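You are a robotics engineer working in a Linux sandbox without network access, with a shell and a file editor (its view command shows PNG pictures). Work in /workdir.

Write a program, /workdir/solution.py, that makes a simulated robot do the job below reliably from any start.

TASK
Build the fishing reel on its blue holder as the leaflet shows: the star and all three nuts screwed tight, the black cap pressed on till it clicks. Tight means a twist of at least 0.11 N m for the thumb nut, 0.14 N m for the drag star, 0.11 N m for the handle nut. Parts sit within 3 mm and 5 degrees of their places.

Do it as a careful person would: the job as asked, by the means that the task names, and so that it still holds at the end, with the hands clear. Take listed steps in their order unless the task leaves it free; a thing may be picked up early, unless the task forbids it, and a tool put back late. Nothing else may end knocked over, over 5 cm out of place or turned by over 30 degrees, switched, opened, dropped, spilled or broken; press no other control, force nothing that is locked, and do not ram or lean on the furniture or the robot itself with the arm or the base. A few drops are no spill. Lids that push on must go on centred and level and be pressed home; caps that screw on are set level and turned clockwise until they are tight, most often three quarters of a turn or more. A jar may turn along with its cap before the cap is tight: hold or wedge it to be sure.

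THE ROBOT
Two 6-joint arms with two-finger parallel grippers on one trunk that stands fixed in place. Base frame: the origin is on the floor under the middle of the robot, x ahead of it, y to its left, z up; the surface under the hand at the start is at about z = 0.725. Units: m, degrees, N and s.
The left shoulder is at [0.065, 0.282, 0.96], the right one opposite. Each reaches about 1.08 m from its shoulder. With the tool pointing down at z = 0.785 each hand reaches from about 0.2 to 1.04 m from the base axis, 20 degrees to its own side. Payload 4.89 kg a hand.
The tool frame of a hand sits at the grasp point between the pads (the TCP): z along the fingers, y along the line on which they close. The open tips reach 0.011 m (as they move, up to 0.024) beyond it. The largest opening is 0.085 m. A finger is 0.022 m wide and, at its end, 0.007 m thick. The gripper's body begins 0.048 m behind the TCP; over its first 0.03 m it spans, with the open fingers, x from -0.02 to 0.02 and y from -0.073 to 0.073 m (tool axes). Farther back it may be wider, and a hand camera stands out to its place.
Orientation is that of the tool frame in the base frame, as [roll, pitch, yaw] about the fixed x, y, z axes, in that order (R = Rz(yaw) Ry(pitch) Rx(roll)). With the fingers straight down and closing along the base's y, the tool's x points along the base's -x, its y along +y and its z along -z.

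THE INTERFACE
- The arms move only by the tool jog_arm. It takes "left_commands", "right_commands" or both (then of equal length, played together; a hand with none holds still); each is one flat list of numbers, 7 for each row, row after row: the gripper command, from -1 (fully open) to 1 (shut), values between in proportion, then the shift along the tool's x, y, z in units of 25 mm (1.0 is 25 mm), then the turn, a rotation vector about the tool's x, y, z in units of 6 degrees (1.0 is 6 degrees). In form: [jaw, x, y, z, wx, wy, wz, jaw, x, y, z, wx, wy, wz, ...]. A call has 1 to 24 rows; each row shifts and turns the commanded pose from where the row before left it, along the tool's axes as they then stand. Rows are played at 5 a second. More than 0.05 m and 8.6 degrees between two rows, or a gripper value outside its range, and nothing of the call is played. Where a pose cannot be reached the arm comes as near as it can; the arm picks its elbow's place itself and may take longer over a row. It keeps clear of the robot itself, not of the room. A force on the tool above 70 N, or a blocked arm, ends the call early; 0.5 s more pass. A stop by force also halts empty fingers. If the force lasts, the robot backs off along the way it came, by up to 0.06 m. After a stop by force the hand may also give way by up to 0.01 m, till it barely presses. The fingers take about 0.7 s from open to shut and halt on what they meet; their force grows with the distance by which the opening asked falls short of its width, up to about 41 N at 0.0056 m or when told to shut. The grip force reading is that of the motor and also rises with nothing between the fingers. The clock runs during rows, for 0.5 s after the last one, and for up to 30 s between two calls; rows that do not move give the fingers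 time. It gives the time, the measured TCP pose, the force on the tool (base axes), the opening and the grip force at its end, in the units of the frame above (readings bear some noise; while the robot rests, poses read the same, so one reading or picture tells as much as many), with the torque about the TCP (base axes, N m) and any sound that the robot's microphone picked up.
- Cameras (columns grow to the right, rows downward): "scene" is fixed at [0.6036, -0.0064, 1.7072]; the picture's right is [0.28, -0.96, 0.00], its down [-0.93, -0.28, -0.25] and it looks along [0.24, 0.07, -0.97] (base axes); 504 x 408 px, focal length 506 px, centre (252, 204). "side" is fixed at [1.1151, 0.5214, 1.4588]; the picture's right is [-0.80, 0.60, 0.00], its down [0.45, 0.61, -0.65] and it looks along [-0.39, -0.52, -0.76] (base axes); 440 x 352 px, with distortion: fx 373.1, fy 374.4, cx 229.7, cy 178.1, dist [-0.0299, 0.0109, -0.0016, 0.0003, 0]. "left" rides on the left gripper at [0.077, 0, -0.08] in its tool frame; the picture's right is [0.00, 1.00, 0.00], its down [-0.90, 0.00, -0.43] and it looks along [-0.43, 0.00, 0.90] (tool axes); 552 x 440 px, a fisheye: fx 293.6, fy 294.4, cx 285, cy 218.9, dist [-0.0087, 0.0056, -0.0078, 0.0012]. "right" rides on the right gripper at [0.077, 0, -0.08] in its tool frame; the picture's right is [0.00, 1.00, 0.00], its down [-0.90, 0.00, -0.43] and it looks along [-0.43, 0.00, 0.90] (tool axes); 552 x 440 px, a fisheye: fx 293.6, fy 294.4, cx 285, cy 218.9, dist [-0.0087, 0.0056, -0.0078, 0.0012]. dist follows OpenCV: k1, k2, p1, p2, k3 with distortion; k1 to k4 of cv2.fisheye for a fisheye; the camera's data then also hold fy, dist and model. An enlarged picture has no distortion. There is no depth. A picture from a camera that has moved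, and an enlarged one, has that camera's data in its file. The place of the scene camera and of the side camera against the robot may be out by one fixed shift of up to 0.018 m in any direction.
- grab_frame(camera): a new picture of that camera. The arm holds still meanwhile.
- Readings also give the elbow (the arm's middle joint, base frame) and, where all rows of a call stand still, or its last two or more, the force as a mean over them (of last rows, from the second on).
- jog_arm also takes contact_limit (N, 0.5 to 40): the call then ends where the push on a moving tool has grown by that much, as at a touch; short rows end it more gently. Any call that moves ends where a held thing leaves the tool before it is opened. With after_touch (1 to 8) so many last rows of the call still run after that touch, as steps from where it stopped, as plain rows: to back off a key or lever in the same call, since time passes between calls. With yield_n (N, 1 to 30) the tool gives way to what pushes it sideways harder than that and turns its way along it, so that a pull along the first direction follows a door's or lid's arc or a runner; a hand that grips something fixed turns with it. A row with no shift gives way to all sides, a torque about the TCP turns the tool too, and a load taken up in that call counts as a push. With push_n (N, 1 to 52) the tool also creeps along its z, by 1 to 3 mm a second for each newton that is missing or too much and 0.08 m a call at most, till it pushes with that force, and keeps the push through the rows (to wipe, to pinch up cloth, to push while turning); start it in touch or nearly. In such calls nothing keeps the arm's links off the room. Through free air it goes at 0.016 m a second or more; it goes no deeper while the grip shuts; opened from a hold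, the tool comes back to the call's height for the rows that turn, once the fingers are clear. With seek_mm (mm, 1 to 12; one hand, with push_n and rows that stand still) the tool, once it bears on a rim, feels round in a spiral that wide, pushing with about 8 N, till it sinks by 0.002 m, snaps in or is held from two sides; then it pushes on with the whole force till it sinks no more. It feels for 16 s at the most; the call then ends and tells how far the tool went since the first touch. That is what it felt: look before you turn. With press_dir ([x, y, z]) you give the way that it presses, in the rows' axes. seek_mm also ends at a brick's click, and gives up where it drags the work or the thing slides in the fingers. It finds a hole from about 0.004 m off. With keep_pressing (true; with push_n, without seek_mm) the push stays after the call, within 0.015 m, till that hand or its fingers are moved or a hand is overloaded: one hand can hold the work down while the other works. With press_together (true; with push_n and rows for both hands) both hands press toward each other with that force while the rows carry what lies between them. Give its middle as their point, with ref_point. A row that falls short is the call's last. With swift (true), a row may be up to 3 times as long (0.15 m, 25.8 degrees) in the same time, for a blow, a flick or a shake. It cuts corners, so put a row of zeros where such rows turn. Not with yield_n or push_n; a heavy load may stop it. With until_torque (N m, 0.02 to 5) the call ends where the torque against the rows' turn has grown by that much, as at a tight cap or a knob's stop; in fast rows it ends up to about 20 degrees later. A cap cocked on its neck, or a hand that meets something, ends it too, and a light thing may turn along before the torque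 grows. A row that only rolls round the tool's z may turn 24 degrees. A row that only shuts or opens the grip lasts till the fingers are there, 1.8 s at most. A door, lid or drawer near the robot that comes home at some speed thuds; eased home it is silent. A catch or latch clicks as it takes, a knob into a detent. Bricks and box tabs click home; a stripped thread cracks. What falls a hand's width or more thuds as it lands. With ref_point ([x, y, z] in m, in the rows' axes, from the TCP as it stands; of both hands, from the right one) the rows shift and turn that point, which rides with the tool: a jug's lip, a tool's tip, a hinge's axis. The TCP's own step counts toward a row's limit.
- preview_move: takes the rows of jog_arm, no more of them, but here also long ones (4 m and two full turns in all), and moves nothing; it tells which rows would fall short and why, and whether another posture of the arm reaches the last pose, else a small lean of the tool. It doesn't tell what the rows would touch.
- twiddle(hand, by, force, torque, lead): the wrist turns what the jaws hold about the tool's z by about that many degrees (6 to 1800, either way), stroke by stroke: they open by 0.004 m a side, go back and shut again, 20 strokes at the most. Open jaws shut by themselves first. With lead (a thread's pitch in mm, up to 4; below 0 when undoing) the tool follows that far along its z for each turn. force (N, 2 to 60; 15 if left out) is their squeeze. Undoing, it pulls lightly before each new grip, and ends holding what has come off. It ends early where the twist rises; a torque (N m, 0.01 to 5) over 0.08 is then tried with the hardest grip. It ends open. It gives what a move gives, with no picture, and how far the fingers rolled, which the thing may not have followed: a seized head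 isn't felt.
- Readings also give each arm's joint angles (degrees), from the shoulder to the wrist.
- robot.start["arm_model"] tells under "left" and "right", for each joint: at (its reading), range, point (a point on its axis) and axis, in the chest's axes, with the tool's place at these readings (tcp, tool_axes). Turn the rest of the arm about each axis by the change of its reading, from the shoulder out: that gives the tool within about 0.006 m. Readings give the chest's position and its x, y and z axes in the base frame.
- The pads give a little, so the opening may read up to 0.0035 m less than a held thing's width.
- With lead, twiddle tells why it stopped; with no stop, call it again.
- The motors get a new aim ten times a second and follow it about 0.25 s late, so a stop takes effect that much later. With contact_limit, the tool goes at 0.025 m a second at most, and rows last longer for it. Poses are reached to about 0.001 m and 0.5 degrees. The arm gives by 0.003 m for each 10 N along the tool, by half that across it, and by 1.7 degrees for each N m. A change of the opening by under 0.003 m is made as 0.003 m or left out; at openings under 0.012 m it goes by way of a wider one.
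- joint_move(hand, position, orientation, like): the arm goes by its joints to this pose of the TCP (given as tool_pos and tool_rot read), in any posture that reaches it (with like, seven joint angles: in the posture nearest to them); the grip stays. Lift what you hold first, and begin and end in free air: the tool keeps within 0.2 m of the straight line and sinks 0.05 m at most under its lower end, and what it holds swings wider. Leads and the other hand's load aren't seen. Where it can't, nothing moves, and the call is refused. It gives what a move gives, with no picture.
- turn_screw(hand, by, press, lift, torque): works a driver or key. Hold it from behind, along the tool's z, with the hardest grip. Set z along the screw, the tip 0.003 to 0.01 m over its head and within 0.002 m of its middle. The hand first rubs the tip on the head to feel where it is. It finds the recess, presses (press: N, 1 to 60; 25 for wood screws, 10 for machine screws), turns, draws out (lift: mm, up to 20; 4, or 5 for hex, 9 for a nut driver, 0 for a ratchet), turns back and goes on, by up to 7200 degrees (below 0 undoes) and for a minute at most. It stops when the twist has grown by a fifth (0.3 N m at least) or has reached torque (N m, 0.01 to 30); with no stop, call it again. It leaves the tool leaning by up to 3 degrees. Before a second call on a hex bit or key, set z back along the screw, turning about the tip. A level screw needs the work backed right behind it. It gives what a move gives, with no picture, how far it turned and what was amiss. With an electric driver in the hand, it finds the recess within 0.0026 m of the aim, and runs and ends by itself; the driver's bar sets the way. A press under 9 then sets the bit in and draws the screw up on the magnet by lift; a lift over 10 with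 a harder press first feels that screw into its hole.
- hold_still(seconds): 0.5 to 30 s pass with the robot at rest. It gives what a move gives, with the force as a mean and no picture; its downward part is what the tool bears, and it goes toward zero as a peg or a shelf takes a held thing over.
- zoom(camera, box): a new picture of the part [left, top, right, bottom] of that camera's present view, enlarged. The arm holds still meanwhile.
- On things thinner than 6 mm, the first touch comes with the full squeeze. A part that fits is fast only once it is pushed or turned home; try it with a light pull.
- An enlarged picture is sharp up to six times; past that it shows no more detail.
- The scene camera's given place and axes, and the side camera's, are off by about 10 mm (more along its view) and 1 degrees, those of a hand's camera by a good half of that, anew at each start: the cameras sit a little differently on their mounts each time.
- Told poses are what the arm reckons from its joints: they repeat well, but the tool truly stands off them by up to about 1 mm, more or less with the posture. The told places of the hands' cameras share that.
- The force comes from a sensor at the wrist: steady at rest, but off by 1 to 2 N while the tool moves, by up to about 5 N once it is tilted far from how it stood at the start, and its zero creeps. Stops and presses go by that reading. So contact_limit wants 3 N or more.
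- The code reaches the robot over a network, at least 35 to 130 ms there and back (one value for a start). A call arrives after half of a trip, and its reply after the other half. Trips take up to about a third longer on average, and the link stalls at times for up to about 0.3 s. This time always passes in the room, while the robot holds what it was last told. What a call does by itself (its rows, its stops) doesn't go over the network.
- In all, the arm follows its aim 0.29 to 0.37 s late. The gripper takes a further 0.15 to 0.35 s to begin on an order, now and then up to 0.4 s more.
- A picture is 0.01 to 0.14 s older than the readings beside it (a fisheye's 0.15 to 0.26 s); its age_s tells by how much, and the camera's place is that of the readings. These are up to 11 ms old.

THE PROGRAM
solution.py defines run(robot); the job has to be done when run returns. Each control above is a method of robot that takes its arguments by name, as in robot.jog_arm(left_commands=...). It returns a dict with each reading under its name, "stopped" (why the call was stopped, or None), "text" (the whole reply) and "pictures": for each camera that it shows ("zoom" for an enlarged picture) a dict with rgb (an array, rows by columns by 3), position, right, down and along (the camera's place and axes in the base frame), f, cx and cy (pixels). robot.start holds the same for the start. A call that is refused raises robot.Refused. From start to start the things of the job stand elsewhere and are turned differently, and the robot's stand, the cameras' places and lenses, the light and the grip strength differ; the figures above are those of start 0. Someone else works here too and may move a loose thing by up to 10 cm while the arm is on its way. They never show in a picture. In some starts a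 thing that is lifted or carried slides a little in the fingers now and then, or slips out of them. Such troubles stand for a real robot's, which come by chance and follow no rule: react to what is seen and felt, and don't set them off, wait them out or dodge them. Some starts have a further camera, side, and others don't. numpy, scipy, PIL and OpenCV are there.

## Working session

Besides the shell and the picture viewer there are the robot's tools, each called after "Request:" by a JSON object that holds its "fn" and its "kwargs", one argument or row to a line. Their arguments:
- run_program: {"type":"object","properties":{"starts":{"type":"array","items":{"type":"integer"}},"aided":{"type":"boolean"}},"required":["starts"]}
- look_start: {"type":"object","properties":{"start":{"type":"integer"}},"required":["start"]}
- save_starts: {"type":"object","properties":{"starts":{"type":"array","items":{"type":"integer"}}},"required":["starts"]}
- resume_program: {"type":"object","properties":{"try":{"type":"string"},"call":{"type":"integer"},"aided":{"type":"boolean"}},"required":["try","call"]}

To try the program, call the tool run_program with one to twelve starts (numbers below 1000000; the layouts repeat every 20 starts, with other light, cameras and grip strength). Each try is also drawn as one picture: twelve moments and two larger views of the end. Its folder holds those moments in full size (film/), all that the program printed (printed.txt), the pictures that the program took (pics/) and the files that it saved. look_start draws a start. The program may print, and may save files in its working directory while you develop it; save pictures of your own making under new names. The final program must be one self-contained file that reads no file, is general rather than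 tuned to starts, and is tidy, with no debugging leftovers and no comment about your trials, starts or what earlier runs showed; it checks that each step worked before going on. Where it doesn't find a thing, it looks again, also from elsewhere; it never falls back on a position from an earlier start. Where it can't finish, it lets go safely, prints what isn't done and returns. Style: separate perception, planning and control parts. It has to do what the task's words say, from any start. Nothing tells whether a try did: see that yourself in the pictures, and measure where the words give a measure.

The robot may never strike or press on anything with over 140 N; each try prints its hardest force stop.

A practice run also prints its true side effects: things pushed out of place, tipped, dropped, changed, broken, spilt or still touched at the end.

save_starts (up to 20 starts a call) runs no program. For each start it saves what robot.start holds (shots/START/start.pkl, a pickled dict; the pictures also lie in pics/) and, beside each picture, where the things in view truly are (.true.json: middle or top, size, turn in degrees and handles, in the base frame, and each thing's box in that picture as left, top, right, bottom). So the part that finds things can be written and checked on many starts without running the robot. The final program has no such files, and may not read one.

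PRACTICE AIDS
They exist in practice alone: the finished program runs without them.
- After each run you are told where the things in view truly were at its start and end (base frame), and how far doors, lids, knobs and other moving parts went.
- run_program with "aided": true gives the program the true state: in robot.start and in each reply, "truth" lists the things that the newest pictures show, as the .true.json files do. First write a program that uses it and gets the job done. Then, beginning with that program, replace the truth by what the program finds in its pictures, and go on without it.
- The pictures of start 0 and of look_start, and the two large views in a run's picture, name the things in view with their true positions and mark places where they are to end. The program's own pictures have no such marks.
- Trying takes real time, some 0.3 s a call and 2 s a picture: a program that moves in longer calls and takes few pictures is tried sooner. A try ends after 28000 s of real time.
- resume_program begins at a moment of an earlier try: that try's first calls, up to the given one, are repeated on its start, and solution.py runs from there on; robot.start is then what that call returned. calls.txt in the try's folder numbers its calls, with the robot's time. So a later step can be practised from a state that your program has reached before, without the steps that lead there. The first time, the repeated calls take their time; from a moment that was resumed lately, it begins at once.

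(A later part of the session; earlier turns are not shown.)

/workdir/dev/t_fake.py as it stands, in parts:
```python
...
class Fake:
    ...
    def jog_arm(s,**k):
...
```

```bash
cd /workdir; cat src/45_bench.py dev/harness.py dev/exp7.py dev/mkdev.py dev/strokes.py
```

```text
@dataclass(eq=False)
class Part:
    """A thing of the job; `shunned` holds tool poses in which taking it has failed."""
    kind: str
    body: Body
    shunned: list = field(default_factory=list)


class Bench:
    """What is known about the table: the board, the holder, and the loose and the fitted parts."""

    def __init__(self, pose):
        self.board, self.nest = Body(BOARD, pose), Body(NEST, pose)
        self.holder = Part("holder", Body(HOLDER, pose))
        self.loose, self.fitted, self.pegs = [], [], []
        self.backdrop = None
        self.lay_ground(np.zeros(Relief.SIZE, bool))

    def lay_ground(self, clutter):
        """The table with the board, low clutter beside that, and the leaflet leaning back behind it."""
        corner = Relief.ORIGIN - self.board.pose.p[:2]
        x, y = np.ix_(*(first + np.arange(count) for first, count in zip(corner, Relief.SIZE)))
        (near, right, _), (far, left, _) = BOARD.corners.min(0), BOARD.corners.max(0)
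        beside = (y < right) | (y > left)
        behind = cv2.dilate(np.uint8(clutter & (x > far) & (np.abs(y) < left + 30)), np.ones((1, 41))).cumsum(0, np.float32)
        heights = TABLE_Z + np.minimum(14 + 1.5 * behind, 260) * (behind > 0)
        heights[clutter & beside & (heights < TABLE_Z + 60)] = TABLE_Z + 60
        heights[(x > near) & (x < far) & ~beside] = BOARD_Z
        self.ground = Relief(heights).with_bodies([self.nest])

    @property
    def reel(self):
        return [self.holder, *self.fitted]

    def bodies(self, without=None):
        return [part.body for part in self.reel + self.loose if part is not without]

    def relief(self, without=None):
        return self.ground.with_bodies(self.bodies(without) + self.pegs)

    def missing(self):
        """The kinds of the parts that are neither fitted nor known to lie somewhere."""
        kinds = [step.kind for step in LEAFLET[len(self.fitted):]]
        for part in self.loose:
            kinds.remove(part.kind)
        return kinds

    def add(self, part):
        """Takes in a loose part, with the peg that it is perched on; what seemed pegs in its place were not."""
        pose = part.body.pose
        self.loose.append(part)
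        self.pegs = [peg for peg in self.pegs if not part.body.hides(peg.pose.p[None], peg.pose.p + 200 * UP, 3.0)[0]]
        if part.kind in PERCHES and pose.tilt < 3 and BOARD_Z + 2 < pose.p[2] < BOARD_Z + 12:
            self.pegs.append(Body(PEG, placed(*pose.p[:2], BOARD_Z)))

    def survey(self, view):
        """Finds everything around the holder in a view of the whole board."""
        survey = Survey(view, self.board)
        found = survey.find(self.missing(), self.ground, self.bodies() + [self.nest])
        known = self.bodies() + [part.body for part in found]
        self.lay_ground(survey.clutter(known))
        self.pegs = survey.pegs(known + [self.nest])
        for part in found:
            self.add(part)
        bare = view.valid * ~silhouette(view, [part.body for part in self.loose], 2.0)
        self.backdrop = View(view.rgb, view.f, view.centre, view.camera, valid=bare)

    def bears(self, part):
        """Whether a loose part rests on something, neither floating nor sunk."""
        skin = part.body.pose(part.body.shape.skin)
        sunk = self.ground.under(part.body.corners) - part.body.corners[:, 2]
        return self.relief(part).widened(3).gap(skin) < 5.0 and np.mean(sunk > 4.0) < 0.4

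    def forget_strays(self, survey):
        """Keeps only those loose parts that a view shows where they were."""
        for part in list(self.loose):
            others = self.bodies(part)
            support, body = refine([survey.view], part.body, others, (1.0, 1.0, 0.2, 0.3, 0.3, 2.0))
            if support * survey.likeness(body, survey.tint(COLOURS[part.kind]), silhouette(survey.view, others)) < 0.15:
                self.loose.remove(part)

    def unexplained(self, survey):
        """The pixels that are neither of a known thing nor of a large one."""
        return ~survey.large_things() & ~silhouette(survey.view, self.bodies() + [self.nest], 2.0)

    def suspects(self, kind, survey, worth_a_look):
        """Points of the table, the board or the reel on which something of a part's colour lies."""
        view, relief, tint = survey.view, self.relief().without_posts(), survey.tint(COLOURS[kind])
        alike = [part.body for part in self.fitted + self.loose if COLOURS[part.kind].keys() & COLOURS[kind].keys()]
        for pixel in survey.spots(tint * worth_a_look * ~silhouette(view, alike + view.hand, 1.5), kind, 5):
            ray = np.concatenate([view.on_level(pixel, z) for z in np.arange(BOARD_Z + 170, TABLE_Z, -2.0)])
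            x, y, _ = point = ray[np.argmax(ray[:, 2] - relief.under(ray) < 2 + 0.6 * SHAPES[kind].radius)]
            if self.ground.under(point) < BOARD_Z + 20:
                yield np.array([x, y, relief.under(point)])

    def around(self, point, without):
        """The bodies that may hide a part near a point, or that it cannot be inside."""
        near = [body for body in self.bodies(without) if np.linalg.norm((body.middle - point)[:2]) < 150]
        return near + [self.nest, self.board.at(self.board.pose.raised(-2.0))]

    def relief_before(self, part):
        """The relief that a part's neighbours and the reel will have by its step."""
        last = max(number for number, step in enumerate(LEAFLET) if step.kind == part.kind)
        built = [Body(SHAPES[step.kind], self.holder.body.pose @ placed(*step.at, step.seat)) for step in LEAFLET[:last]]
        return self.relief(part).with_bodies(built)

    def move_reel(self, holder_pose):
        change = holder_pose @ self.holder.body.pose.inverse()
        for part in self.reel:
            part.body = part.body.at(change @ part.body.pose)

    def base_of(self, step):
        return next((part for part in self.reel if part.kind == step.onto), self.holder)

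    def seat(self, step):
        """Where a step's part belongs."""
        base = self.base_of(step)
        level = next((s.seat for s in LEAFLET if s.kind == base.kind), 0.0)
        x, y, _ = base.body.pose((*step.at, step.seat - level))
        return placed(x, y, BOARD_Z + step.seat, base.body.pose.yaw)

    def in_place(self, part, step):
        """Whether a part sits on its shaft, as low as it gets by itself."""
        pose, seat = part.body.pose, self.seat(step)
        astray = wrap(pose.yaw - seat.yaw, 1e-3 if step.twist else PERIODS.get(part.kind, 1e-3))
        return (np.linalg.norm((pose.p - seat.p)[:2]) < 3.5 and -2.5 < pose.p[2] - seat.p[2] < step.proud + 2.5
                and pose.tilt < 5.0 and abs(astray) < 3.5)

    def measure_reel(self, views, step):
        base = self.base_of(step)
        support, holder = track(views, self.holder.body, self.bodies(self.holder), (1.5, 1.5, 0.7, 0.1, 0.1, 1.0), (5, 5, 0))
        self.move_reel(holder.pose)
        if base is not self.holder:
            base.body = refine(views, base.body, self.bodies(base), (0.5, 0.5, 0.3, 0.15, 0.15, 0.5))[1]
        return support
# logging proxy and hooks for practice runs
import sys,time,pickle,os,traceback; sys.path.insert(0,'/workdir/dev')
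import reel, numpy as np, cv2
from reel import *
import vis
np.set_printoptions(suppress=True,precision=2,linewidth=200)
LOG=open('log.txt','w'); T0=time.time(); STATE=dict(t=0,n=0)
import builtins; P_=builtins.print
def log(*a): P_(*a,file=LOG,flush=True)
class Proxy:
    def __init__(s,robot): s.r=robot; s.start=robot.start; s.Refused=robot.Refused; s.truth=None
    def __getattr__(s,name):
        def call(**k):
            if time.time()-T0>STATE.get('limit',9000): raise RuntimeError('time limit')
            t=time.time(); r=getattr(s.r,name)(**k); STATE['n']+=1; STATE['t']=r.get('time',STATE['t'])
            if r.get('truth'): STATE['truth']=s.truth=r['truth']
            if name=='zoom' and k['camera']!='scene' and not r.get('truth'): STATE['truth']=None
            if name in('zoom','grab_frame'): log(f"{STATE['n']:4d} {name} {k.get('camera')}"); return r
            side=k.get('hand') or ('left' if 'left_commands' in k else 'right'); rows=k.get(side+'_commands',[])
            opt={a:(np.round(b,3).tolist() if not isinstance(b,str) else b) for a,b in k.items() if not a.endswith('commands') and a not in('ref_point','press_dir')}
            extra=[l[:150] for l in r['text'].split('\n') if l and not l.startswith(('left','right','time','chest'))]
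            g=lambda n:np.array(r[f'{side}_{n}'])
            log(f"{STATE['n']:4d} t{r['time']:.0f} +{time.time()-t:.0f}s {side[0]} {name[:3]}{len(rows)//7} p{(g('tool_pos')*1e3).round(1).tolist()} r{g('tool_rot').tolist()} F{g('wrist_force').tolist()} T{g('wrist_torque').tolist()} w{g('width')*1e3:.1f} g{g('finger_force'):.0f}".replace(', ',' '),opt or '',*extra)
            return r
        return call
_look=reel.Hand.look
def look(s,*a,**k):
    v=_look(s,*a,**k); v.n=STATE['n']; v.side=s.side; v.tool=v.camera@s.mount.inverse(); v.width=s.opening; save(v); return v
reel.Hand.look=look
def save(v):
    os.makedirs('v',exist_ok=True)
    pickle.dump(dict(png=cv2.imencode('.png',v.rgb)[1],f=v.f,centre=v.centre,camera=(v.camera.R,v.camera.p),tool=(v.tool.R,v.tool.p) if hasattr(v,'tool') else None,width=getattr(v,'width',None),side=getattr(v,'side','scene'),truth=STATE.get('truth')),open(f'v/{v.n:04d}.pk','wb'))
KIND={id(s):k for k,s in SHAPES.items()}; KIND[id(HOLDER)]='holder'
def against(kind,b):
    T=[(T,t) for k,T,t in vis.truth(STATE.get('truth')) if k==kind]
    if not T: return ''
    T,t=min(T,key=lambda a:np.linalg.norm(a[0].p-b.pose.p)); return f" ERR {b.pose.p-T.p} {wrap(b.pose.yaw-T.yaw,PERIODS.get(kind,360)):.1f}"
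_track=reel.track
def track(views,body,others,*a,**k):
    t=time.process_time(); s,b=_track(views,body,others,*a,**k); kind=KIND.get(id(body.shape),'?')
    log(f'     track {kind} views{[v.n for v in views]} s={s:.2f} at {b.pose.p} yaw {b.pose.yaw:.1f} tilt {b.pose.tilt:.1f} moved {b.pose.p-body.pose.p} {angle_between(b.pose,body.pose):.1f} cpu {time.process_time()-t:.1f}'+against(kind,b))
    os.makedirs('o',exist_ok=True)
    for v in views[-2:]: cv2.imwrite(f'o/{v.n:04d}_{kind.replace(" ","_")}.jpg',vis.draw(v,[b],others,text=''))
    with open('fits.pk','ab') as f: pickle.dump((kind,[v.n for v in views],s,b.pose.R,b.pose.p,[(KIND.get(id(o.shape)),o.pose.R,o.pose.p) for o in others]),f)
    return s,b
reel.track=track
def say(*a,**k):
    P_(f"[{STATE['n']} t{STATE['t']:.0f} {time.time()-T0:.0f}s]",*a,flush=True); log('##',*a)
reel.print=say
def guarded(f,robot):
    try: f(Proxy(robot))
    except Exception as e: P_("CRASH",repr(e),traceback.format_exc()[-400:] if "time limit" not in str(e) else ""); traceback.print_exc(file=LOG)
    LOG.flush(); P_(' '*2500)

def wrapm(cls,name,fmt,loud=False):
    f=getattr(cls,name)
    def g(*a,**k):
        r=f(*a,**k)
        try: (say if loud else log)('##' if not loud else '',name,fmt(r,*a,**k))
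        except Exception as e: log('## fmt error',name,repr(e))
        return r
    setattr(cls,name,g)
_scan=Overhead.scan
def scan(s,*a):
    v=_scan(s,*a); v.n=STATE['n']; save(v); return v
Overhead.scan=scan
def dump(J,tag):
    B=J.bench; P=lambda p:(p.kind,p.body.pose.R,p.body.pose.p)
    pickle.dump(dict(board=(B.board.pose.R,B.board.pose.p),holder=P(B.holder),loose=[P(p) for p in B.loose],fitted=[P(p) for p in B.fitted],pegs=[b.pose.p for b in B.pegs],ground=cv2.imencode('.png',np.uint16(B.ground.heights*10))[1],
        backdrop=B.backdrop and dict(png=cv2.imencode('.jpg',B.backdrop.rgb,[1,95])[1],f=B.backdrop.f,centre=B.backdrop.centre,camera=(B.backdrop.camera.R,B.backdrop.camera.p),valid=cv2.imencode('.png',B.backdrop.valid)[1]) if tag.endswith(('_0','end','first')) else None,sought=J.sought.kind,
        mounts={k:(h.mount.R,h.mount.p) for k,h in J.hands.items()},cam=(J.overhead.camera.R,J.overhead.camera.p),lens={k:dict(h.lens,rgb=h.lens['rgb'][...,:0]) for k,h in J.hands.items()}),open(f'state_{tag}.pk','wb'))
def restore(robot,f):
    d=pickle.load(open(f,'rb')); st=pickle.load(open('/workdir/shots/6/start.pkl','rb')); robot.start=dict(robot.start,pictures=dict(st['pictures'],**d['lens']))
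    robot.start.update({k:v for k,v in robot.hold_still(seconds=0.5).items() if k!='pictures'})
    J=Job(robot); B=J.bench=Bench(Pose(*d['board'])); mk=lambda k,R,p:Part(k,Body(SHAPES.get(k,HOLDER),Pose(R,p)))
    B.holder=J.sought=mk(*d['holder']); B.loose=[mk(*a) for a in d['loose']]; B.fitted=[mk(*a) for a in d['fitted']]; B.pegs=[Body(PEG,placed(*p)) for p in d['pegs']]; B.ground=Relief(np.float32(cv2.imdecode(d['ground'],-1))/10)
    for k,h in J.hands.items(): h.mount=Pose(*d['mounts'][k]); h.asked=h.ajar=h.opening
    b=d.get('backdrop')
    if not b:
        import glob; b=pickle.load(open(sorted(glob.glob(os.path.dirname(f)+'/state_*_0.pk'))[0],'rb')).get('backdrop')
    if b: B.backdrop=View(cv2.imdecode(b['png'],1),b['f'],b['centre'],Pose(*b['camera']),valid=cv2.imdecode(b['valid'],-1))
    J.overhead.camera=Pose(*d['cam']); return J
_do=Job.do
def do(J,number,step):
    log('## DO',number,step.kind,'call',STATE['n'],f'real {time.time()-T0:.0f}'); dump(J,f"{STATE['n']:04d}_{number}"); return _do(J,number,step)
Job.do=do
wrapm(Job,'take',lambda r,J,h,p,c:f"{p.kind} {h.side} lean {180-c.grasp.tilt:.0f} cost {c.cost:.1f} grasp err {J.load.grasp.p-c.grasp.p} {angle_between(J.load.grasp,c.grasp):.1f}")
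wrapm(Job,'descend',lambda r,J,st,g:f"{st.kind} {r} at {J.load.part.body.pose.p-g.p} hand {(J.load.hand.pose.p-(g@J.load.grasp).p)}")
wrapm(Hand,'feel_round',lambda r,h,*a:f"{r}",True)
wrapm(Hand,'stroke',lambda r,h,c,sp,pace,tw,sn:f"{r} span {sp:.0f} limit {tw:.3f} snug {sn}");wrapm(Hand,"twist",lambda r,h:f"{r:.3f}")
wrapm(Bench,'survey',lambda r,B,v:f"{[(p.kind,*np.round(p.body.pose.p).tolist(),round(p.body.pose.tilt)) for p in B.loose]} missing {B.missing()}")
_cg=Job.check_grasp
def cg(J,*a):
    g=J.load.grasp; _cg(J,*a); d=g.inverse()@J.load.grasp; n=J.load.grasp.inverse().p-g.inverse().p
    if np.linalg.norm(n)>1.5 or angle_between(g,J.load.grasp)>2.5: say('SLID',J.load.part.kind,n,Rotation.from_matrix(d.R).as_rotvec(degrees=True))
Job.check_grasp=cg

_fa=reel.fit_anyhow
def fa(views,kind,foot,others,span):
    t=time.process_time(); s,b=_fa(views,kind,foot,others,span)
    say(f'anyhow {kind} views{[v.n for v in views]} s={s:.2f} foot {foot.round()} at {b.middle.round()} tilt {b.pose.tilt:.0f} cpu {time.process_time()-t:.0f}')
    os.makedirs('o',exist_ok=True)
    for v in views[-2:]: cv2.imwrite(f'o/{v.n:04d}_any_{kind.replace(" ","_")}.jpg',vis.draw(v,[b],others,text=''))
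    with open('anyhow.pk','ab') as f: pickle.dump((kind,[v.n for v in views],foot,span,s,b.pose.R,b.pose.p,[(KIND.get(id(o.shape)),o.pose.R,o.pose.p) for o in others]),f)
    return s,b
reel.fit_anyhow=fa
KIND[id(NEST)]='nest'; KIND[id(BOARD)]='board'
_sd=Job.set_down
def sd(J,goal):
    L=J.load; say(f'set_down {L.part.kind} {L.hand.side} lean {180-(L.origin@L.grasp).tilt:.0f}>{180-(goal@L.grasp).tilt:.0f} tilt {L.origin.tilt:.0f}>{goal.tilt:.0f} at {goal.p.round()}'); return _sd(J,goal)
Job.set_down=sd
_se=Job.search
def se(J,step,near):
    dump(J,f"{STATE['n']:04d}_search"); n=len(J.bench.loose); _se(J,step,near); say('searched; missing',J.bench.missing())
Job.search=se
wrapm(Bench,'forget_strays',lambda r,B,s:f"missing {B.missing()}",True)
import fcntl,ctypes,gc
def locked(f):
    def g(*a,**k):
        with open('/tmp/survey.lock','w') as L:
            fcntl.flock(L,fcntl.LOCK_EX); r=f(*a,**k); gc.collect(); ctypes.CDLL('libc.so.6').malloc_trim(0); return r
    return g
Bench.survey=locked(Bench.survey)
from harness import *
import resource
def main(robot):
    STATE['limit']=9000; J=Job(robot); J.build(); dump(J,'end'); say('END fitted',len(J.bench.fitted),'rss',resource.getrusage(0).ru_maxrss//1024)
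def run(robot): guarded(main,robot)
# solution.py = reel.py + inlined logging harness + an experiment file
import sys,re,os
os.system('sh /workdir/dev/build.sh'); D='/workdir/dev/'
v=open(D+'vis.py').read(); pick=lambda a,b:v[v.index(a):v.index(b)]
h=open(D+'harness.py').read().replace("; sys.path.insert(0,'/workdir/dev')",'').replace('import reel, numpy as np, cv2','').replace('from reel import *\nimport vis\n','').replace('vis.truth(','truth(').replace('vis.draw(','draw(')
g='''
class _G:
    def __getattr__(s,k): return globals()[k]
    def __setattr__(s,k,v): globals()[k]=v
reel=_G()
'''
e=open(D+sys.argv[1]).read().replace('from harness import *','')
open('/workdir/solution.py','w').write(open(D+'reel.py').read()+g+pick('NAME=','def load')+pick('def truth','def sheet')+h+e)
import sys,re
d,step=sys.argv[1],sys.argv[2]; on=False; out=[]
for l in open(d+'/log.txt'):
    if l.startswith('## DO'): on=l.split()[2]==step
    if not on: continue
    m=re.match(r'\s*(\d+) t(\d+) \+(\d+)s (\w) \w+ p\[(\S+) (\S+) (\S+)\] r\[\S+ \S+ (\S+)\] F\[(\S+) (\S+) (\S+)\] T\[\S+ \S+ (\S+)\] w(\S+) g(\d+) ?(.*)',l)
    if m:
        if 'until_torque' in l:
            u=re.search(r"torque': ([\d.]+)",l).group(1); st=re.search(r'row (\d+)',l)
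            out.append(f" [{m[1]} u{u} T0={last} y{yaw}>{m[8]} T{m[12]} Fz{m[11]} w{m[13]} {'STOP' if st else ''}]")
        last,yaw=m[12],m[8]
    elif l.startswith('## stroke'): out.append(' '+l.split()[2][0]+' lim'+l.split()[6]+'\n')
    elif 'track' in l and 'holder' not in l:
        k=re.search(r's=(\S+) at \[(.*?)\]',l); e=re.search('ERR.*',l); out.append(f"z{k[2].split()[2]}({k[1]}){e[0] if e else ''} ")
    elif l.startswith('##'): out.append(l[:90].rstrip()+'\n')
print(''.join(out))
```

```bash
cd /workdir; ls runs | tail -15; python3 dev/strokes.py runs/023_start106 16 2>/dev/null | tail -22 | cut -c1-420; echo; python3 dev/strokes.py runs/023_start106 11 | tail -6 | cut -c1-420
```

```text
022_start92
022_start93
022_start94
022_start95
022_start96
023_start101
023_start103
023_start106
023_start108
023_start110
023_start112
023_start113
023_start114
023_start115
023_start116
## DO 16 handle nut call 927 real 4048
z736.02(0.85) z736.01(0.77) ## take handle nut right lean 0 cost 0.3 grasp err [-0.38 -0.37  0.13] 0.4
z898.11(0.82) z881.78(0.81) ## descend handle nut True at [-0.06  0.09  4.48] hand [-0.19  0.1   4.48]
z881.71(0.87) ## twist 0.010
z881.82(0.82)  [976 u0.08 T0=0.04 y0.1>39.8 T0.04 Fz2.8 w15.6 ] F lim0.162
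z881.32(0.80)  [986 u0.08 T0=0.0 y-0.2>39.9 T0.04 Fz3.0 w15.6 ] F lim0.162
z880.65(0.83)  [996 u0.08 T0=0.02 y0.1>39.7 T0.04 Fz3.2 w15.6 ] F lim0.166
z880.07(0.81)  [1006 u0.08 T0=0.02 y0.2>39.9 T0.03 Fz2.9 w15.6 ] F lim0.171
z879.28(0.83)  [1016 u0.08 T0=0.03 y-0.1>39.9 T0.05 Fz2.8 w15.6 ] F lim0.174
z878.68(0.84)  [1026 u0.08 T0=0.03 y-0.1>39.9 T0.06 Fz2.7 w16.0 ] F lim0.174
z877.73(0.81)  [1036 u0.08 T0=0.04 y0.1>118.1 T0.0 Fz0.6 w15.6 STOP] [1037 u0.18 T0=0.0 y118.1>60.3 T0.08 Fz-0.1 w15.6 ] [1038 u0.08 T0=0.08 y60.3>45.9 T-0.06 Fz-0.2 w16.0 STOP] [1039 u0.24 T0=-0.06 y45.9>40.9 T0.17 Fz0.5 w15.6 ] F lim0.180
z877.62(0.80)  [1049 u0.08 T0=0.04 y-0.3>-1.0 T-0.04 Fz0.4 w16.0 STOP] [1050 u0.221 T0=-0.04 y-1.0>-58.8 T0.18 Fz-0.6 w15.6 ] [1051 u0.08 T0=0.18 y-58.8>-146.4 T-0.03 Fz-0.3 w15.6 STOP] [1052 u0.211 T0=-0.03 y-146.4>155.8 T0.14 Fz0.0 w16.0 ] [1053 u0.08 T0=0.14 y155.8>122.8 T-0.01 Fz0.3 w15.6 STOP] [1054 u0.191 T0=-0.01 y122.8>65.8 T0.16 Fz-0.5 w16.0 ] [1055 u0.08 T0=0.16 y65.8>40.8 T0.12 Fz0.0 w15.6 ] F lim0.181
z877.7(0.79)  [1065 u0.08 T0=0.04 y-0.1>-7.7 T-0.01 Fz0.3 w16.0 STOP] [1066 u0.188 T0=-0.01 y-7.7>-65.4 T0.17 Fz0.0 w15.6 ] [1067 u0.08 T0=0.17 y-65.4>40.0 T0.1 Fz0.5 w16.0 ] F lim0.178
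z878.05(0.78)  [1077 u0.08 T0=0.0 y-0.4>-4.1 T-0.13 Fz1.0 w15.6 STOP] [1078 u0.307 T0=-0.13 y-4.1>-60.0 T0.15 Fz0.2 w15.6 ] [1079 u0.08 T0=0.15 y-60.0>41.8 T0.11 Fz0.7 w15.6 ] F lim0.177
z877.84(0.77)  [1089 u0.08 T0=0.02 y0.1>-4.5 T-0.12 Fz0.6 w15.6 STOP] [1090 u0.299 T0=-0.12 y-4.5>-61.5 T0.16 Fz0.4 w15.6 ] [1091 u0.08 T0=0.16 y-61.5>-67.6 T-0.01 Fz0.1 w15.6 STOP]

z845.37(0.82)  [560 u0.08 T0=0.02 y-40.2>-0.1 T0.02 Fz3.5 w14.8 ] F lim0.166
z844.69(0.81)  [570 u0.08 T0=0.01 y-40.2>-0.1 T0.01 Fz0.5 w14.8 ] F lim0.165
z843.7(0.82)  [580 u0.08 T0=-0.01 y-40.0>0.0 T0.03 Fz0.8 w14.8 ] F lim0.161
z843.09(0.80)  [590 u0.08 T0=0.0 y-40.0>69.5 T-0.06 Fz1.2 w14.8 STOP] [591 u0.222 T0=-0.06 y69.5>51.0 T0.0 Fz1.4 w14.8 STOP] T lim0.162
z841.91(0.81)  [601 u0.092 T0=0.07 y-39.9>-39.8 T-0.02 Fz2.0 w14.8 STOP] T lim0.162
z841.89(0.82) 
```

```bash
cd /workdir; cat > solution.py <<'E'
import numpy as np
def run(robot):
    robot.jog_arm(left_commands=[-1,0,0,0,0,1,0]*3+[-1,0,0,0,0,0,0]*3)
    def show(tag,f):
        R=[f() for _ in range(14)]
        T=np.array([r['left_wrist_torque'] for r in R]);F=np.array([r['left_wrist_force'] for r in R])
        print(tag,'T',T.mean(0).round(3),T.std(0).round(3),'F',F.mean(0).round(2),F.std(0).round(2))
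    show('1 row',lambda:robot.jog_arm(left_commands=[-1,0,0,0,0,0,0]))
    show('6 rows',lambda:robot.jog_arm(left_commands=[-1,0,0,0,0,0,0]*6))
    show('hold',lambda:robot.hold_still(seconds=1.0))
    show('turn',lambda:robot.jog_arm(left_commands=[-1,0,0,0,0,0,0.2]))
    show('turn+3',lambda:robot.jog_arm(left_commands=[-1,0,0,0,0,0,-0.2]+[-1,0,0,0,0,0,0]*3))
E
python3 dev/strokes.py runs/023_start114 12 | tail -12 | cut -c1-300; python3 dev/strokes.py runs/023_start114 14 | tail -8 | cut -c1-300; grep -n "handle nut\|thumb nut" src/20_shapes.py
```

```text
z844.85(0.80)  [824 u0.08 T0=0.0 y-155.2>110.0 T0.0 Fz2.8 w14.8 ] F lim0.162
z845.02(0.80)  [834 u0.08 T0=-0.03 y-154.9>109.7 T0.01 Fz2.6 w14.8 ] F lim0.157
z844.66(0.81)  [844 u0.08 T0=-0.01 y-155.1>110.0 T-0.02 Fz1.9 w14.8 ] F lim0.165
z844.56(0.81)  [854 u0.08 T0=-0.03 y-155.0>109.8 T0.01 Fz2.8 w14.8 ] F lim0.158
z844.33(0.80)  [864 u0.08 T0=0.0 y-154.6>110.0 T0.01 Fz2.3 w14.8 ] F lim0.157
z843.82(0.81)  [874 u0.08 T0=-0.02 y-155.0>110.2 T0.01 Fz2.3 w14.8 ] F lim0.161
z843.87(0.80)  [884 u0.08 T0=-0.05 y-154.9>110.2 T0.0 Fz2.9 w14.8 ] F lim0.147
z843.85(0.78)  [894 u0.08 T0=-0.04 y-155.0>109.9 T-0.02 Fz2.8 w14.8 ] F lim0.137
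z843.55(0.76)  [904 u0.08 T0=-0.02 y-155.2>127.7 T-0.07 Fz0.9 w14.8 STOP] [905 u0.206 T0=-0.07 y127.7>110.4 T0.08 Fz-0.5 w14.8 ] F lim0.136
z843.09(0.76)  [915 u0.08 T0=-0.07 y-155.0>-157.5 T-0.13 Fz0.5 w14.8 STOP] [916 u0.262 T0=-0.13 y-157.5>-174.8 T0.02 Fz-0.5 w15.2 STOP] T lim0.132
z843.54(0.74)  [926 u0.148 T0=-0.01 y-154.8>-171.5 T-0.08 Fz0.2 w14.8 STOP] T lim0.138
z843.67(0.78) 
z861.71(0.69)  [1067 u0.08 T0=0.05 y-160.3>80.2 T-0.01 Fz3.7 w50.0 ] F lim0.196
z861.42(0.73)  [1077 u0.08 T0=0.02 y-159.8>79.8 T0.0 Fz2.1 w50.0 ] F lim0.201
z860.65(0.73)  [1087 u0.08 T0=-0.01 y-160.6>153.8 T-0.04 Fz-0.2 w50.0 STOP] [1088 u0.238 T0=-0.04 y153.8>95.7 T-0.04 Fz-1.5 w50.0 ] [1089 u0.08 T0=-0.04 y95.7>80.0 T0.01 Fz-1.0 w50.0 ] F lim0.198
z860.77(0.70)  [1099 u0.08 T0=0.0 y-160.4>80.0 T-0.02 Fz2.8 w50.0 ] F lim0.193
z860.16(0.73)  [1109 u0.08 T0=0.02 y-159.6>80.0 T0.01 Fz2.3 w50.0 ] F lim0.193
z859.7(0.72)  [1119 u0.08 T0=0.01 y-160.1>79.9 T-0.02 Fz4.1 w50.0 ] F lim0.184
z859.98(0.70)  [1129 u0.08 T0=0.04 y-160.7>80.0 T-0.02 Fz1.6 w50.0 ] F lim0.180
z859.23(0.73) 
61:    "thumb nut": ring(7.9, 13.0, 0.4, 2.9, 0.4),
69:    "handle nut": Shape([rod(7.95, 0.0, 13.7), rod(6.0, 13.7, 15.7, shows="top")], [(0, 0, 2.9, 0.0, -1, 0.0)]),
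```

Request:
{"fn": "run_program", "kwargs": {
  "starts": [6]
}}

```text
start 6: the program ran to its end; ended at 94 s after 71 calls; force stops 0; side effects: none; picture: runs/024_start6/film.png
truly, at the start (base frame, m): braid spool middle [0.855, 0.125, 0.765], turned -90.0 degrees; drive plate middle [0.85, 0.241, 0.786], turned -90.0 degrees; pinion middle [0.759, 0.087, 0.744], turned -176.0 degrees; ratchet wheel middle [0.76, 0.18, 0.745], turned -90.0 degrees; main gear middle [0.76, 0.255, 0.747], turned -90.0 degrees; carbon washer middle [0.68, 0.27, 0.746], turned -90.0 degrees; steel washer middle [0.68, 0.146, 0.746], turned -90.0 degrees; carbon washer middle [0.68, 0.208, 0.746], turned -90.0 degrees; steel washer middle [0.68, 0.084, 0.746], turned -90.0 degrees; spacer sleeve middle [0.695, -0.015, 0.747], turned 31.0 degrees; side cover middle [0.838, -0.152, 0.757], turned 88.0 degrees; crank handle middle [0.871, -0.288, 0.751], turned 61.0 degrees; thumb nut middle [0.723, 0.113, 0.743], turned -168.0 degrees; thumb nut middle [0.698, -0.115, 0.743], turned -65.0 degrees; spool cap middle [0.769, -0.301, 0.744], turned -88.0 degrees; drag star middle [0.76, -0.205, 0.746], turned -90.0 degrees
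truly, at the end (base frame, m): braid spool middle [0.855, 0.125, 0.765], turned -90.0 degrees; drive plate middle [0.85, 0.241, 0.786], turned -90.0 degrees; pinion middle [0.759, 0.087, 0.744], turned -176.0 degrees; ratchet wheel middle [0.76, 0.18, 0.745], turned -90.0 degrees; main gear middle [0.76, 0.255, 0.747], turned -90.0 degrees; carbon washer middle [0.68, 0.27, 0.746], turned -90.0 degrees; steel washer middle [0.68, 0.146, 0.746], turned -90.0 degrees; carbon washer middle [0.68, 0.208, 0.746], turned -90.0 degrees; steel washer middle [0.68, 0.084, 0.746], turned -90.0 degrees; spacer sleeve middle [0.695, -0.015, 0.747], turned 31.0 degrees; side cover middle [0.838, -0.152, 0.757], turned 88.0 degrees; crank handle middle [0.871, -0.288, 0.751], turned 61.0 degrees; thumb nut middle [0.723, 0.113, 0.743], turned -168.0 degrees; thumb nut middle [0.698, -0.115, 0.743], turned -65.0 degrees; spool cap middle [0.769, -0.301, 0.744], turned -88.0 degrees; drag star middle [0.76, -0.205, 0.746], turned -90.0 degrees
1 row T [-0.031 -0.092 -0.021] [0.013 0.019 0.006] F [-0.49  0.11  0.19] [0.13 0.1  0.15]
6 rows T [-0.03  -0.098 -0.019] [0.023 0.014 0.01 ] F [-0.59  0.09  0.14] [0.1  0.18 0.12]
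hold T [-0.039 -0.103 -0.019] [0.012 0.014 0.005] F [-0.56  0.11  0.24] [0.12 0.11 0.12]
turn T [-0.054 -0.043 -0.008] [0.043 0.044 0.014] F [-0.2   0.32  0.21] [0.34 0.3  0.28]
turn+3 T [-0.058 -0.027  0.   ] [0.035 0.042 0.013] F [-0.12  0.35  0.21] [0.25 0.26 0.28]
```

```bash
cd /workdir; cat src/10_solids.py | sed -n 1,206p; cat src/20_shapes.py | sed -n 30,97p; grep -n "def bench_of" -A14 dev/vis.py; ls runs/023_start113 | head -40
```

```text
def circle(radius, x=0.0, y=0.0):
    a = np.linspace(0, 2 * np.pi, 72, endpoint=False)
    return np.c_[x + radius * np.cos(a), y + radius * np.sin(a)]


def rectangle(x0, x1, y0, y1):
    return np.array([(x0, y0), (x1, y0), (x1, y1), (x0, y1)], float)


def hull(*outlines):
    points = np.concatenate(outlines)
    return points[ConvexHull(points).vertices]


def along_outline(outline, step):
    """Evenly spaced points of a closed outline, and its direction at each."""
    sides = np.roll(outline, -1, 0) - outline
    lengths = np.linalg.norm(sides, axis=1)
    ends = np.cumsum(lengths)
    count = max(16, int(ends[-1] / step))
    at = (np.arange(count) + 0.5) * ends[-1] / count
    i = np.searchsorted(ends, at)
    directions = sides[i] / lengths[i, None]
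    return outline[i] + directions * (at - ends[i] + lengths[i])[:, None], directions


def at_height(points, z):
    return np.c_[points, np.full(len(points), z)]


FACES = np.r_[at_height(circle(1.0)[::2], 0.0), [UP, -UP]]


@dataclass
class Block:
    """A convex prism; `shows` names those of its edges that can be relied on in a picture."""
    outline: np.ndarray
    low: float
    high: float
    shows: str = "top bottom sides"
    bevel: float = 0.0


class Shape:
    """A rigid thing made of blocks.  A hole is (x, y, radius, z of its mouth, 1 up or -1 down, bevel)."""

    def __init__(self, blocks, holes=()):
        self.blocks = blocks
        layers = [at_height(b.outline, z) for b in blocks for z in (b.low, b.high)]
        self.corners = np.concatenate(layers)
        self.middle = (self.corners.min(0) + self.corners.max(0)) / 2
        self.radius = np.linalg.norm(self.corners - self.middle, axis=1).max()
        self.height = self.corners[:, 2].max()
        self.limits = [np.maximum(a @ FACES.T, b @ FACES.T).max(0) for a, b in zip(layers[::2], layers[1::2])]
        self.step = np.clip(self.radius / 14, 1.0, 2.0)
        rims = [(b.outline, z, up, 1, b.bevel) for b in blocks
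                for name, z, up in (("top", b.high, 1), ("bottom", b.low, -1)) if name in b.shows]
        rims += [(circle(r, x, y)[::-1], z, up, 0, bevel) for x, y, r, z, up, bevel in holes]
        rows = [np.zeros((0, 8))]
        for outline, z, up, walled, bevel in rims:
            points, directions = along_outline(outline, self.step)
            inward = directions[:, ::-1] * (-1, 1)
            for inset, drop in {(bevel, 0.0), (0.0, bevel)}:
                rows.append(np.c_[at_height(points + inset * inward, z - up * drop), at_height(directions, 0.0),
                                  np.tile((up, walled), (len(points), 1))])
        self.rims = np.concatenate(rows)

    @cached_property
    def centre(self):
        """The centre of mass."""
        volumes = [ConvexHull(b.outline).volume * (b.high - b.low) for b in self.blocks]
        return np.average([(*b.outline.mean(0), (b.low + b.high) / 2) for b in self.blocks], 0, volumes)

    @cached_property
    def skin(self):
        """Points all over the surface, closer together on small blocks."""
        points = []
        for b in self.blocks:
            centre = b.outline.mean(0)
            size = np.linalg.norm(b.outline - centre, axis=1).max()
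            step = np.clip(size / 7, 3.0, 7.0)
            wall = np.r_[along_outline(b.outline, step)[0], b.outline[::1 + len(b.outline) // 12]]
            points += [at_height(wall, z) for z in np.linspace(b.low, b.high, 2 + int((b.high - b.low) / step))]
            for share in np.arange(1, size / step) * step / size:
                face = along_outline(centre + share * (b.outline - centre), step)[0]
                points += [at_height(face, b.low), at_height(face, b.high)]
        return np.concatenate(points)

    def edges(self, eye):
        """Points and directions of the edges that face an eye, all in the shape's own frame."""
        points, directions, up, walled = self.rims[:, :3], self.rims[:, 3:6], self.rims[:, 6], self.rims[:, 7]
        sight = eye - points
        seen = (sight[:, 2] * up > 0) | (walled * np.sum(np.cross(directions, UP) * sight, 1) > 0)
        points, directions = [points[seen]], [directions[seen]]
        for b in self.blocks:
            if "sides" in b.shows:
                sides, sight = np.roll(b.outline, -1, 0) - b.outline, eye[:2] - b.outline
                facing = sides[:, 1] * sight[:, 0] > sides[:, 0] * sight[:, 1]
                heights = np.arange(b.low + 1.0, b.high - 0.9, self.step * 1.5)
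                for corner in b.outline[facing != np.roll(facing, 1)]:
                    points.append(np.c_[np.tile(corner, (len(heights), 1)), heights])
                    directions.append(np.tile(UP, (len(heights), 1)))
        return np.concatenate(points), np.concatenate(directions)

    def reach_of_rays(self, starts, ends, grown):
        """How far along each ray (0 to 1) the shape, grown by a margin, is last left; -1 if it is missed."""
        far = np.full(len(starts), -1.0)
        rays = ends - starts
        nearest = np.clip(np.sum((self.middle - starts) * rays, 1) / np.sum(rays * rays, 1), 0, 1)
        close = np.linalg.norm(starts + nearest[:, None] * rays - self.middle, axis=1) < self.radius + 2 * abs(grown)
        if close.any():
            offset, slope = starts[close] @ FACES.T - grown, rays[close] @ FACES.T
            slope[np.abs(slope) < 1e-9] = 1e-9
            for limits in self.limits:
                t = (limits - offset) / slope
                enter, leave = np.where(slope < 0, t, 0).max(1), np.where(slope > 0, t, 1).min(1)
                far[close] = np.maximum(far[close], np.where(enter < leave, leave, -1))
        return far


@dataclass(eq=False)
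class Body:
    """A shape somewhere in the base frame."""
    shape: Shape
    pose: Pose

    def at(self, pose):
        return Body(self.shape, pose)

    @property
    def middle(self):
        return self.pose(self.shape.middle)

    @property
    def corners(self):
        return self.pose(self.shape.corners)

    @cached_property
    def relief(self):
        """The corner of a millimetre grid under the body, and the body's heights on that grid, with a margin."""
        low, high = np.floor(self.corners.min(0) - 3), np.ceil(self.corners.max(0) + 3)
        x, y = np.mgrid[low[0]:high[0], low[1]:high[1]]
        cells, inverse = np.c_[x.ravel(), y.ravel()], self.pose.inverse()
        far = self.shape.reach_of_rays(inverse(at_height(cells, low[2])), inverse(at_height(cells, high[2])), 1.2)
        return low[:2].astype(int), np.where(far < 0, 0, low[2] + far * (high[2] - low[2])).reshape(x.shape)

    def hides(self, points, eye, grown):
        inverse = self.pose.inverse()
        return self.shape.reach_of_rays(inverse(points), inverse(eye), grown) > 0

    def share_inside(self, others, depth):
        """How much of the surface lies deep in other bodies."""
        points = self.pose(self.shape.skin[::1 + len(self.shape.skin) // 200])
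        return sum(other.hides(points, points + 0.01, -depth).mean() for other in others)


def disc(radius):
    return cv2.getStructuringElement(cv2.MORPH_ELLIPSE, (2 * radius + 1,) * 2)


class Relief:
    """The height of everything on the table, on a millimetre grid."""
    ORIGIN, SIZE = np.array([200, -750]), (1100, 1500)

    def __init__(self, heights):
        self.heights, self.wider = heights, {}

    def with_bodies(self, bodies):
        heights = self.heights.copy()
        for body in bodies:
            corner, patch = body.relief
            i, j = corner - self.ORIGIN
            window = heights[i:i + patch.shape[0], j:j + patch.shape[1]]
            np.maximum(window, patch, out=window)
        return Relief(heights)

    def widened(self, by):
        if by not in self.wider:
            self.wider[by] = Relief(cv2.dilate(self.heights, disc(by)))
        return self.wider[by]

    def without_posts(self):
        return Relief(cv2.morphologyEx(self.heights, cv2.MORPH_OPEN, disc(7)))

    def under(self, points):
        cells = np.clip(np.rint(points[..., :2] - self.ORIGIN), 0, np.subtract(self.heights.shape, 1)).astype(int)
        return self.heights[cells[..., 0], cells[..., 1]]

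    def gap(self, points):
        """How far points could sink before one of them touches."""
        return float(np.min(points[:, 2] - self.under(points)))


def dropped(body, ground, bias=(0.0, 0.0, 0.0)):
    """A body let down on a relief and tipped until it rests; `bias` shifts its centre of mass."""
    for _ in range(12):
        centre, points = body.pose(body.shape.centre) + bias, body.pose(body.shape.skin)
        x, y, _ = (points - centre).T
        rise, *tip = linprog([1, 0, 0], np.c_[-np.ones_like(x), -y, x], points[:, 2] - ground.under(points),
                             bounds=[(None, None), (-0.1, 0.1), (-0.1, 0.1)]).x
        if np.hypot(*tip) < 0.004:
            break
        body = body.at(body.pose.swung(centre, np.degrees(np.hypot(*tip)), (*tip, 0.0)).raised(rise))
    return body.at(body.pose.raised(-ground.gap(body.pose(body.shape.skin))))
    outline = np.array([(8.0, -4.2), (22.6, -2.1), (25.0, 0.0), (22.6, 2.1), (8.0, 4.2)])
    return Block(outline @ turn(UP, degrees)[:2, :2].T, 0.2, 8.6, "top bottom")


HOLDER = Shape(
    [Block(rectangle(-50, 50, -50, 50), 0.0, 9.3, "top"), rod(39.8, 10.0, 23.8, shows="top"),
     rod(40.4, 21.0, 21.8, shows="top"), rod(2.5, 24.0, 103.0, shows="top sides"), rod(1.3, 103.0, 105.0, shows=""),
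     Block(rectangle(36, 48, -24, 36), 40.0, 62.0, "")]
    + [rod(3.5, 10.0, 10.5, (x, y), "top") for x in (-42, 42) for y in (-42, 42)]
    + [rod(3.5, 24.0, 72.0, at, "top sides") for at in PILLARS]
    + [block for at in STUDS for block in (rod(4.0, 24.0, 72.0, at, "top sides"), rod(2.5, 72.0, 113.0, at, "sides"),
                                           rod(1.3, 113.0, 116.0, at, ""))])

BOARD = Shape([Block(rectangle(-160, 120, -325, 325), -12.0, 0.0, "top")])
NEST = Shape([Block(rectangle(52, 62, -30, 30) @ turn(UP, a)[:2, :2], 0.0, 8.0, "top") for a in range(0, 360, 90)])
PEG = Shape([rod(3.5, 0.0, 9.0)])

SHAPES = {
    "spool": Shape([rod(28.0, 0.0, 3.0, bevel=0.5), rod(26.0, 3.0, 43.0, shows="sides"), rod(28.0, 43.0, 46.0, bevel=0.5),
                    rod(8.0, 46.0, 56.0, shows="top sides", bevel=0.5)], bore(2.8, 56.0, 0.5)),
    "plate": Shape([Block(LOBED, 0.0, 4.0), rod(4.75, 4.0, 61.0, DRIVE), rod(2.5, 61.0, 78.0, DRIVE, "sides")],
                   bore(8.4, 4.0, 0.0) + bore(2.9, 4.0, 0.0, STUDS[0]) + bore(2.9, 4.0, 0.0, STUDS[1])),
    "ratchet": ring(12.8, 7.0, 0.0, 5.4, 0.8),
    "pinion": ring(6.3, 15.0, 0.0, 2.9, 0.7),
    "gear": ring(16.7, 10.0, 0.0, 5.4, 0.8),
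    "carbon washer": ring(15.0, 1.8, 0.0, 5.4, 0.0),
    "steel washer": ring(15.0, 1.8, 0.4, 5.4, 0.4),
    "sleeve": ring(8.0, 20.5, 0.4, 5.3, 0.6),
    "cover": Shape([Block(LOBED, 0.0, 30.0), rod(9.0, 30.0, 41.0, shows="top sides", bevel=0.4),
                    Block(hull(circle(37.7), circle(20.7, *DRIVE)), 0.0, 0.5, "bottom")],
                   [(0, 0, 3.3, 41.0, 1, 0.4), (*DRIVE, 8.8, 30.0, 1, 0.0)] + [(*at, 2.9, 30.0, 1, 0.0) for at in STUDS]),
    "thumb nut": ring(7.9, 13.0, 0.4, 2.9, 0.4),
    "cap": Shape([rod(11.9, 0.0, 13.5, bevel=0.6)], [(0, 0, 9.2, 0.0, -1, 1.0)]),
    "star": Shape([rod(10.1, 0.0, 9.3, shows="top bottom", bevel=0.4)] + [star_point(a) for a in range(30, 390, 60)],
                  bore(5.3, 9.3, 0.5)),
    "crank": Shape([rod(9.0, 0.0, 8.4, bevel=0.4), Block(rectangle(-6, 6, -45, 45), 0.0, 3.0, "top bottom")]
                   + [block for y in (-42, 42)
                      for block in (rod(9.0, 6.5, 24.4, (0, y)), rod(6.0, 24.4, 27.6, (0, y), "top"))],
                   bore(2.9, 8.4, 0.4)),
    "handle nut": Shape([rod(7.95, 0.0, 13.7), rod(6.0, 13.7, 15.7, shows="top")], [(0, 0, 2.9, 0.0, -1, 0.0)]),
}

CAMERA_MOUNT = Pose(turn((0, 1, 0), -25.45) @ turn(UP, 90.0), (77.0, 0.0, -80.0))
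SIDEWAYS = Pose([[0, 0, 1], [1, 0, 0], [0, 1, 0]])


def tip_depth(opening):
    """How far the finger tips reach past the grasp point."""
    return np.sqrt(57.1 ** 2 - (opening / 2 - 5) ** 2) - 32.46


@lru_cache(maxsize=None)
def hand_shape(opening):
    """The gripper as profiles in the tool's y and z, drawn out along its x."""
    y, z, knee = opening / 2, tip_depth(opening), 62 + 0.13 * opening
    finger = [(rectangle(y, y + 7.5, z - 37.5, z), 11),
              ([(y + 7, z - 40), (y + 14, z - 40), (y + 14, z - 10), (y + 11, z - 7), (y + 7, z - 7)], 7.5),
              ([(y, z - 55), (y + 33, z - 57), (y + 33, z - 46), (y + 19, z - 36), (y, z - 37)], 14),
              ([(max(y, 7), z - 42), (y + 14, z - 42), (y + 14, z - 55), (max(y, 7), z - 55), (7, -70), (22, -78)], 20),
              ([(y + 20, z - 50), (y + 33, z - 50), (knee, -68), (knee, -90), (knee - 25, -90)], 10)]
    blocks = [Block(hull(np.multiply(profile, (side, 1))), -half, half) for profile, half in finger for side in (1, -1)]
    palm = [((-22, 22, -70, -48), -20, 20), ((-44, 44, -105, -66), -20, 20), ((-38, 38, -150, -95), -38, 38),
            ((-48, 48, -290, -150), -48, 48), ((-19, 19, -125, -77), -54, -20), ((-18, 18, -112, -74), 59, 98)]
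    return Shape(blocks + [Block(rectangle(*box), low, high) for box, low, high in palm])


def fingers_in_view(tool, opening):
    return Body(Shape(hand_shape(round(opening)).blocks[:10]), tool @ SIDEWAYS)
69:def bench_of(f):
70-    d=pickle.load(open(f,'rb')); B=Bench(Pose(*d['board'])); mk=lambda k,R,p:Part(k,Body(SHAPES.get(k,HOLDER),Pose(R,p)))
71-    B.holder=mk(*d['holder']); B.loose=[mk(*a) for a in d['loose']]; B.fitted=[mk(*a) for a in d['fitted']]; B.pegs=[Body(PEG,placed(*p)) for p in d['pegs']]; B.ground=Relief(np.float32(cv2.imdecode(d['ground'],-1))/10)
72-    b=pickle.load(open(sorted(glob.glob(os.path.dirname(f)+'/state_*_0.pk'))[0],'rb')).get('backdrop')
73-    if b: B.backdrop=View(cv2.imdecode(b['png'],1),b['f'],b['centre'],Pose(*b['camera']),valid=cv2.imdecode(b['valid'],-1))
74-    return B
fits.pk
log.txt
o
pics
printed.txt
solution.py
state_0058_0.pk
state_0096_1.pk
state_0129_2.pk
state_0167_3.pk
state_0209_4.pk
state_0247_5.pk
state_0286_6.pk
state_0322_7.pk
state_0358_8.pk
state_0394_9.pk
state_0430_10.pk
state_0469_11.pk
state_0552_11.pk
state_0590_11.pk
state_0652_11.pk
state_0686_12.pk
state_0811_13.pk
state_0865_14.pk
state_0978_15.pk
state_1012_16.pk
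v
```

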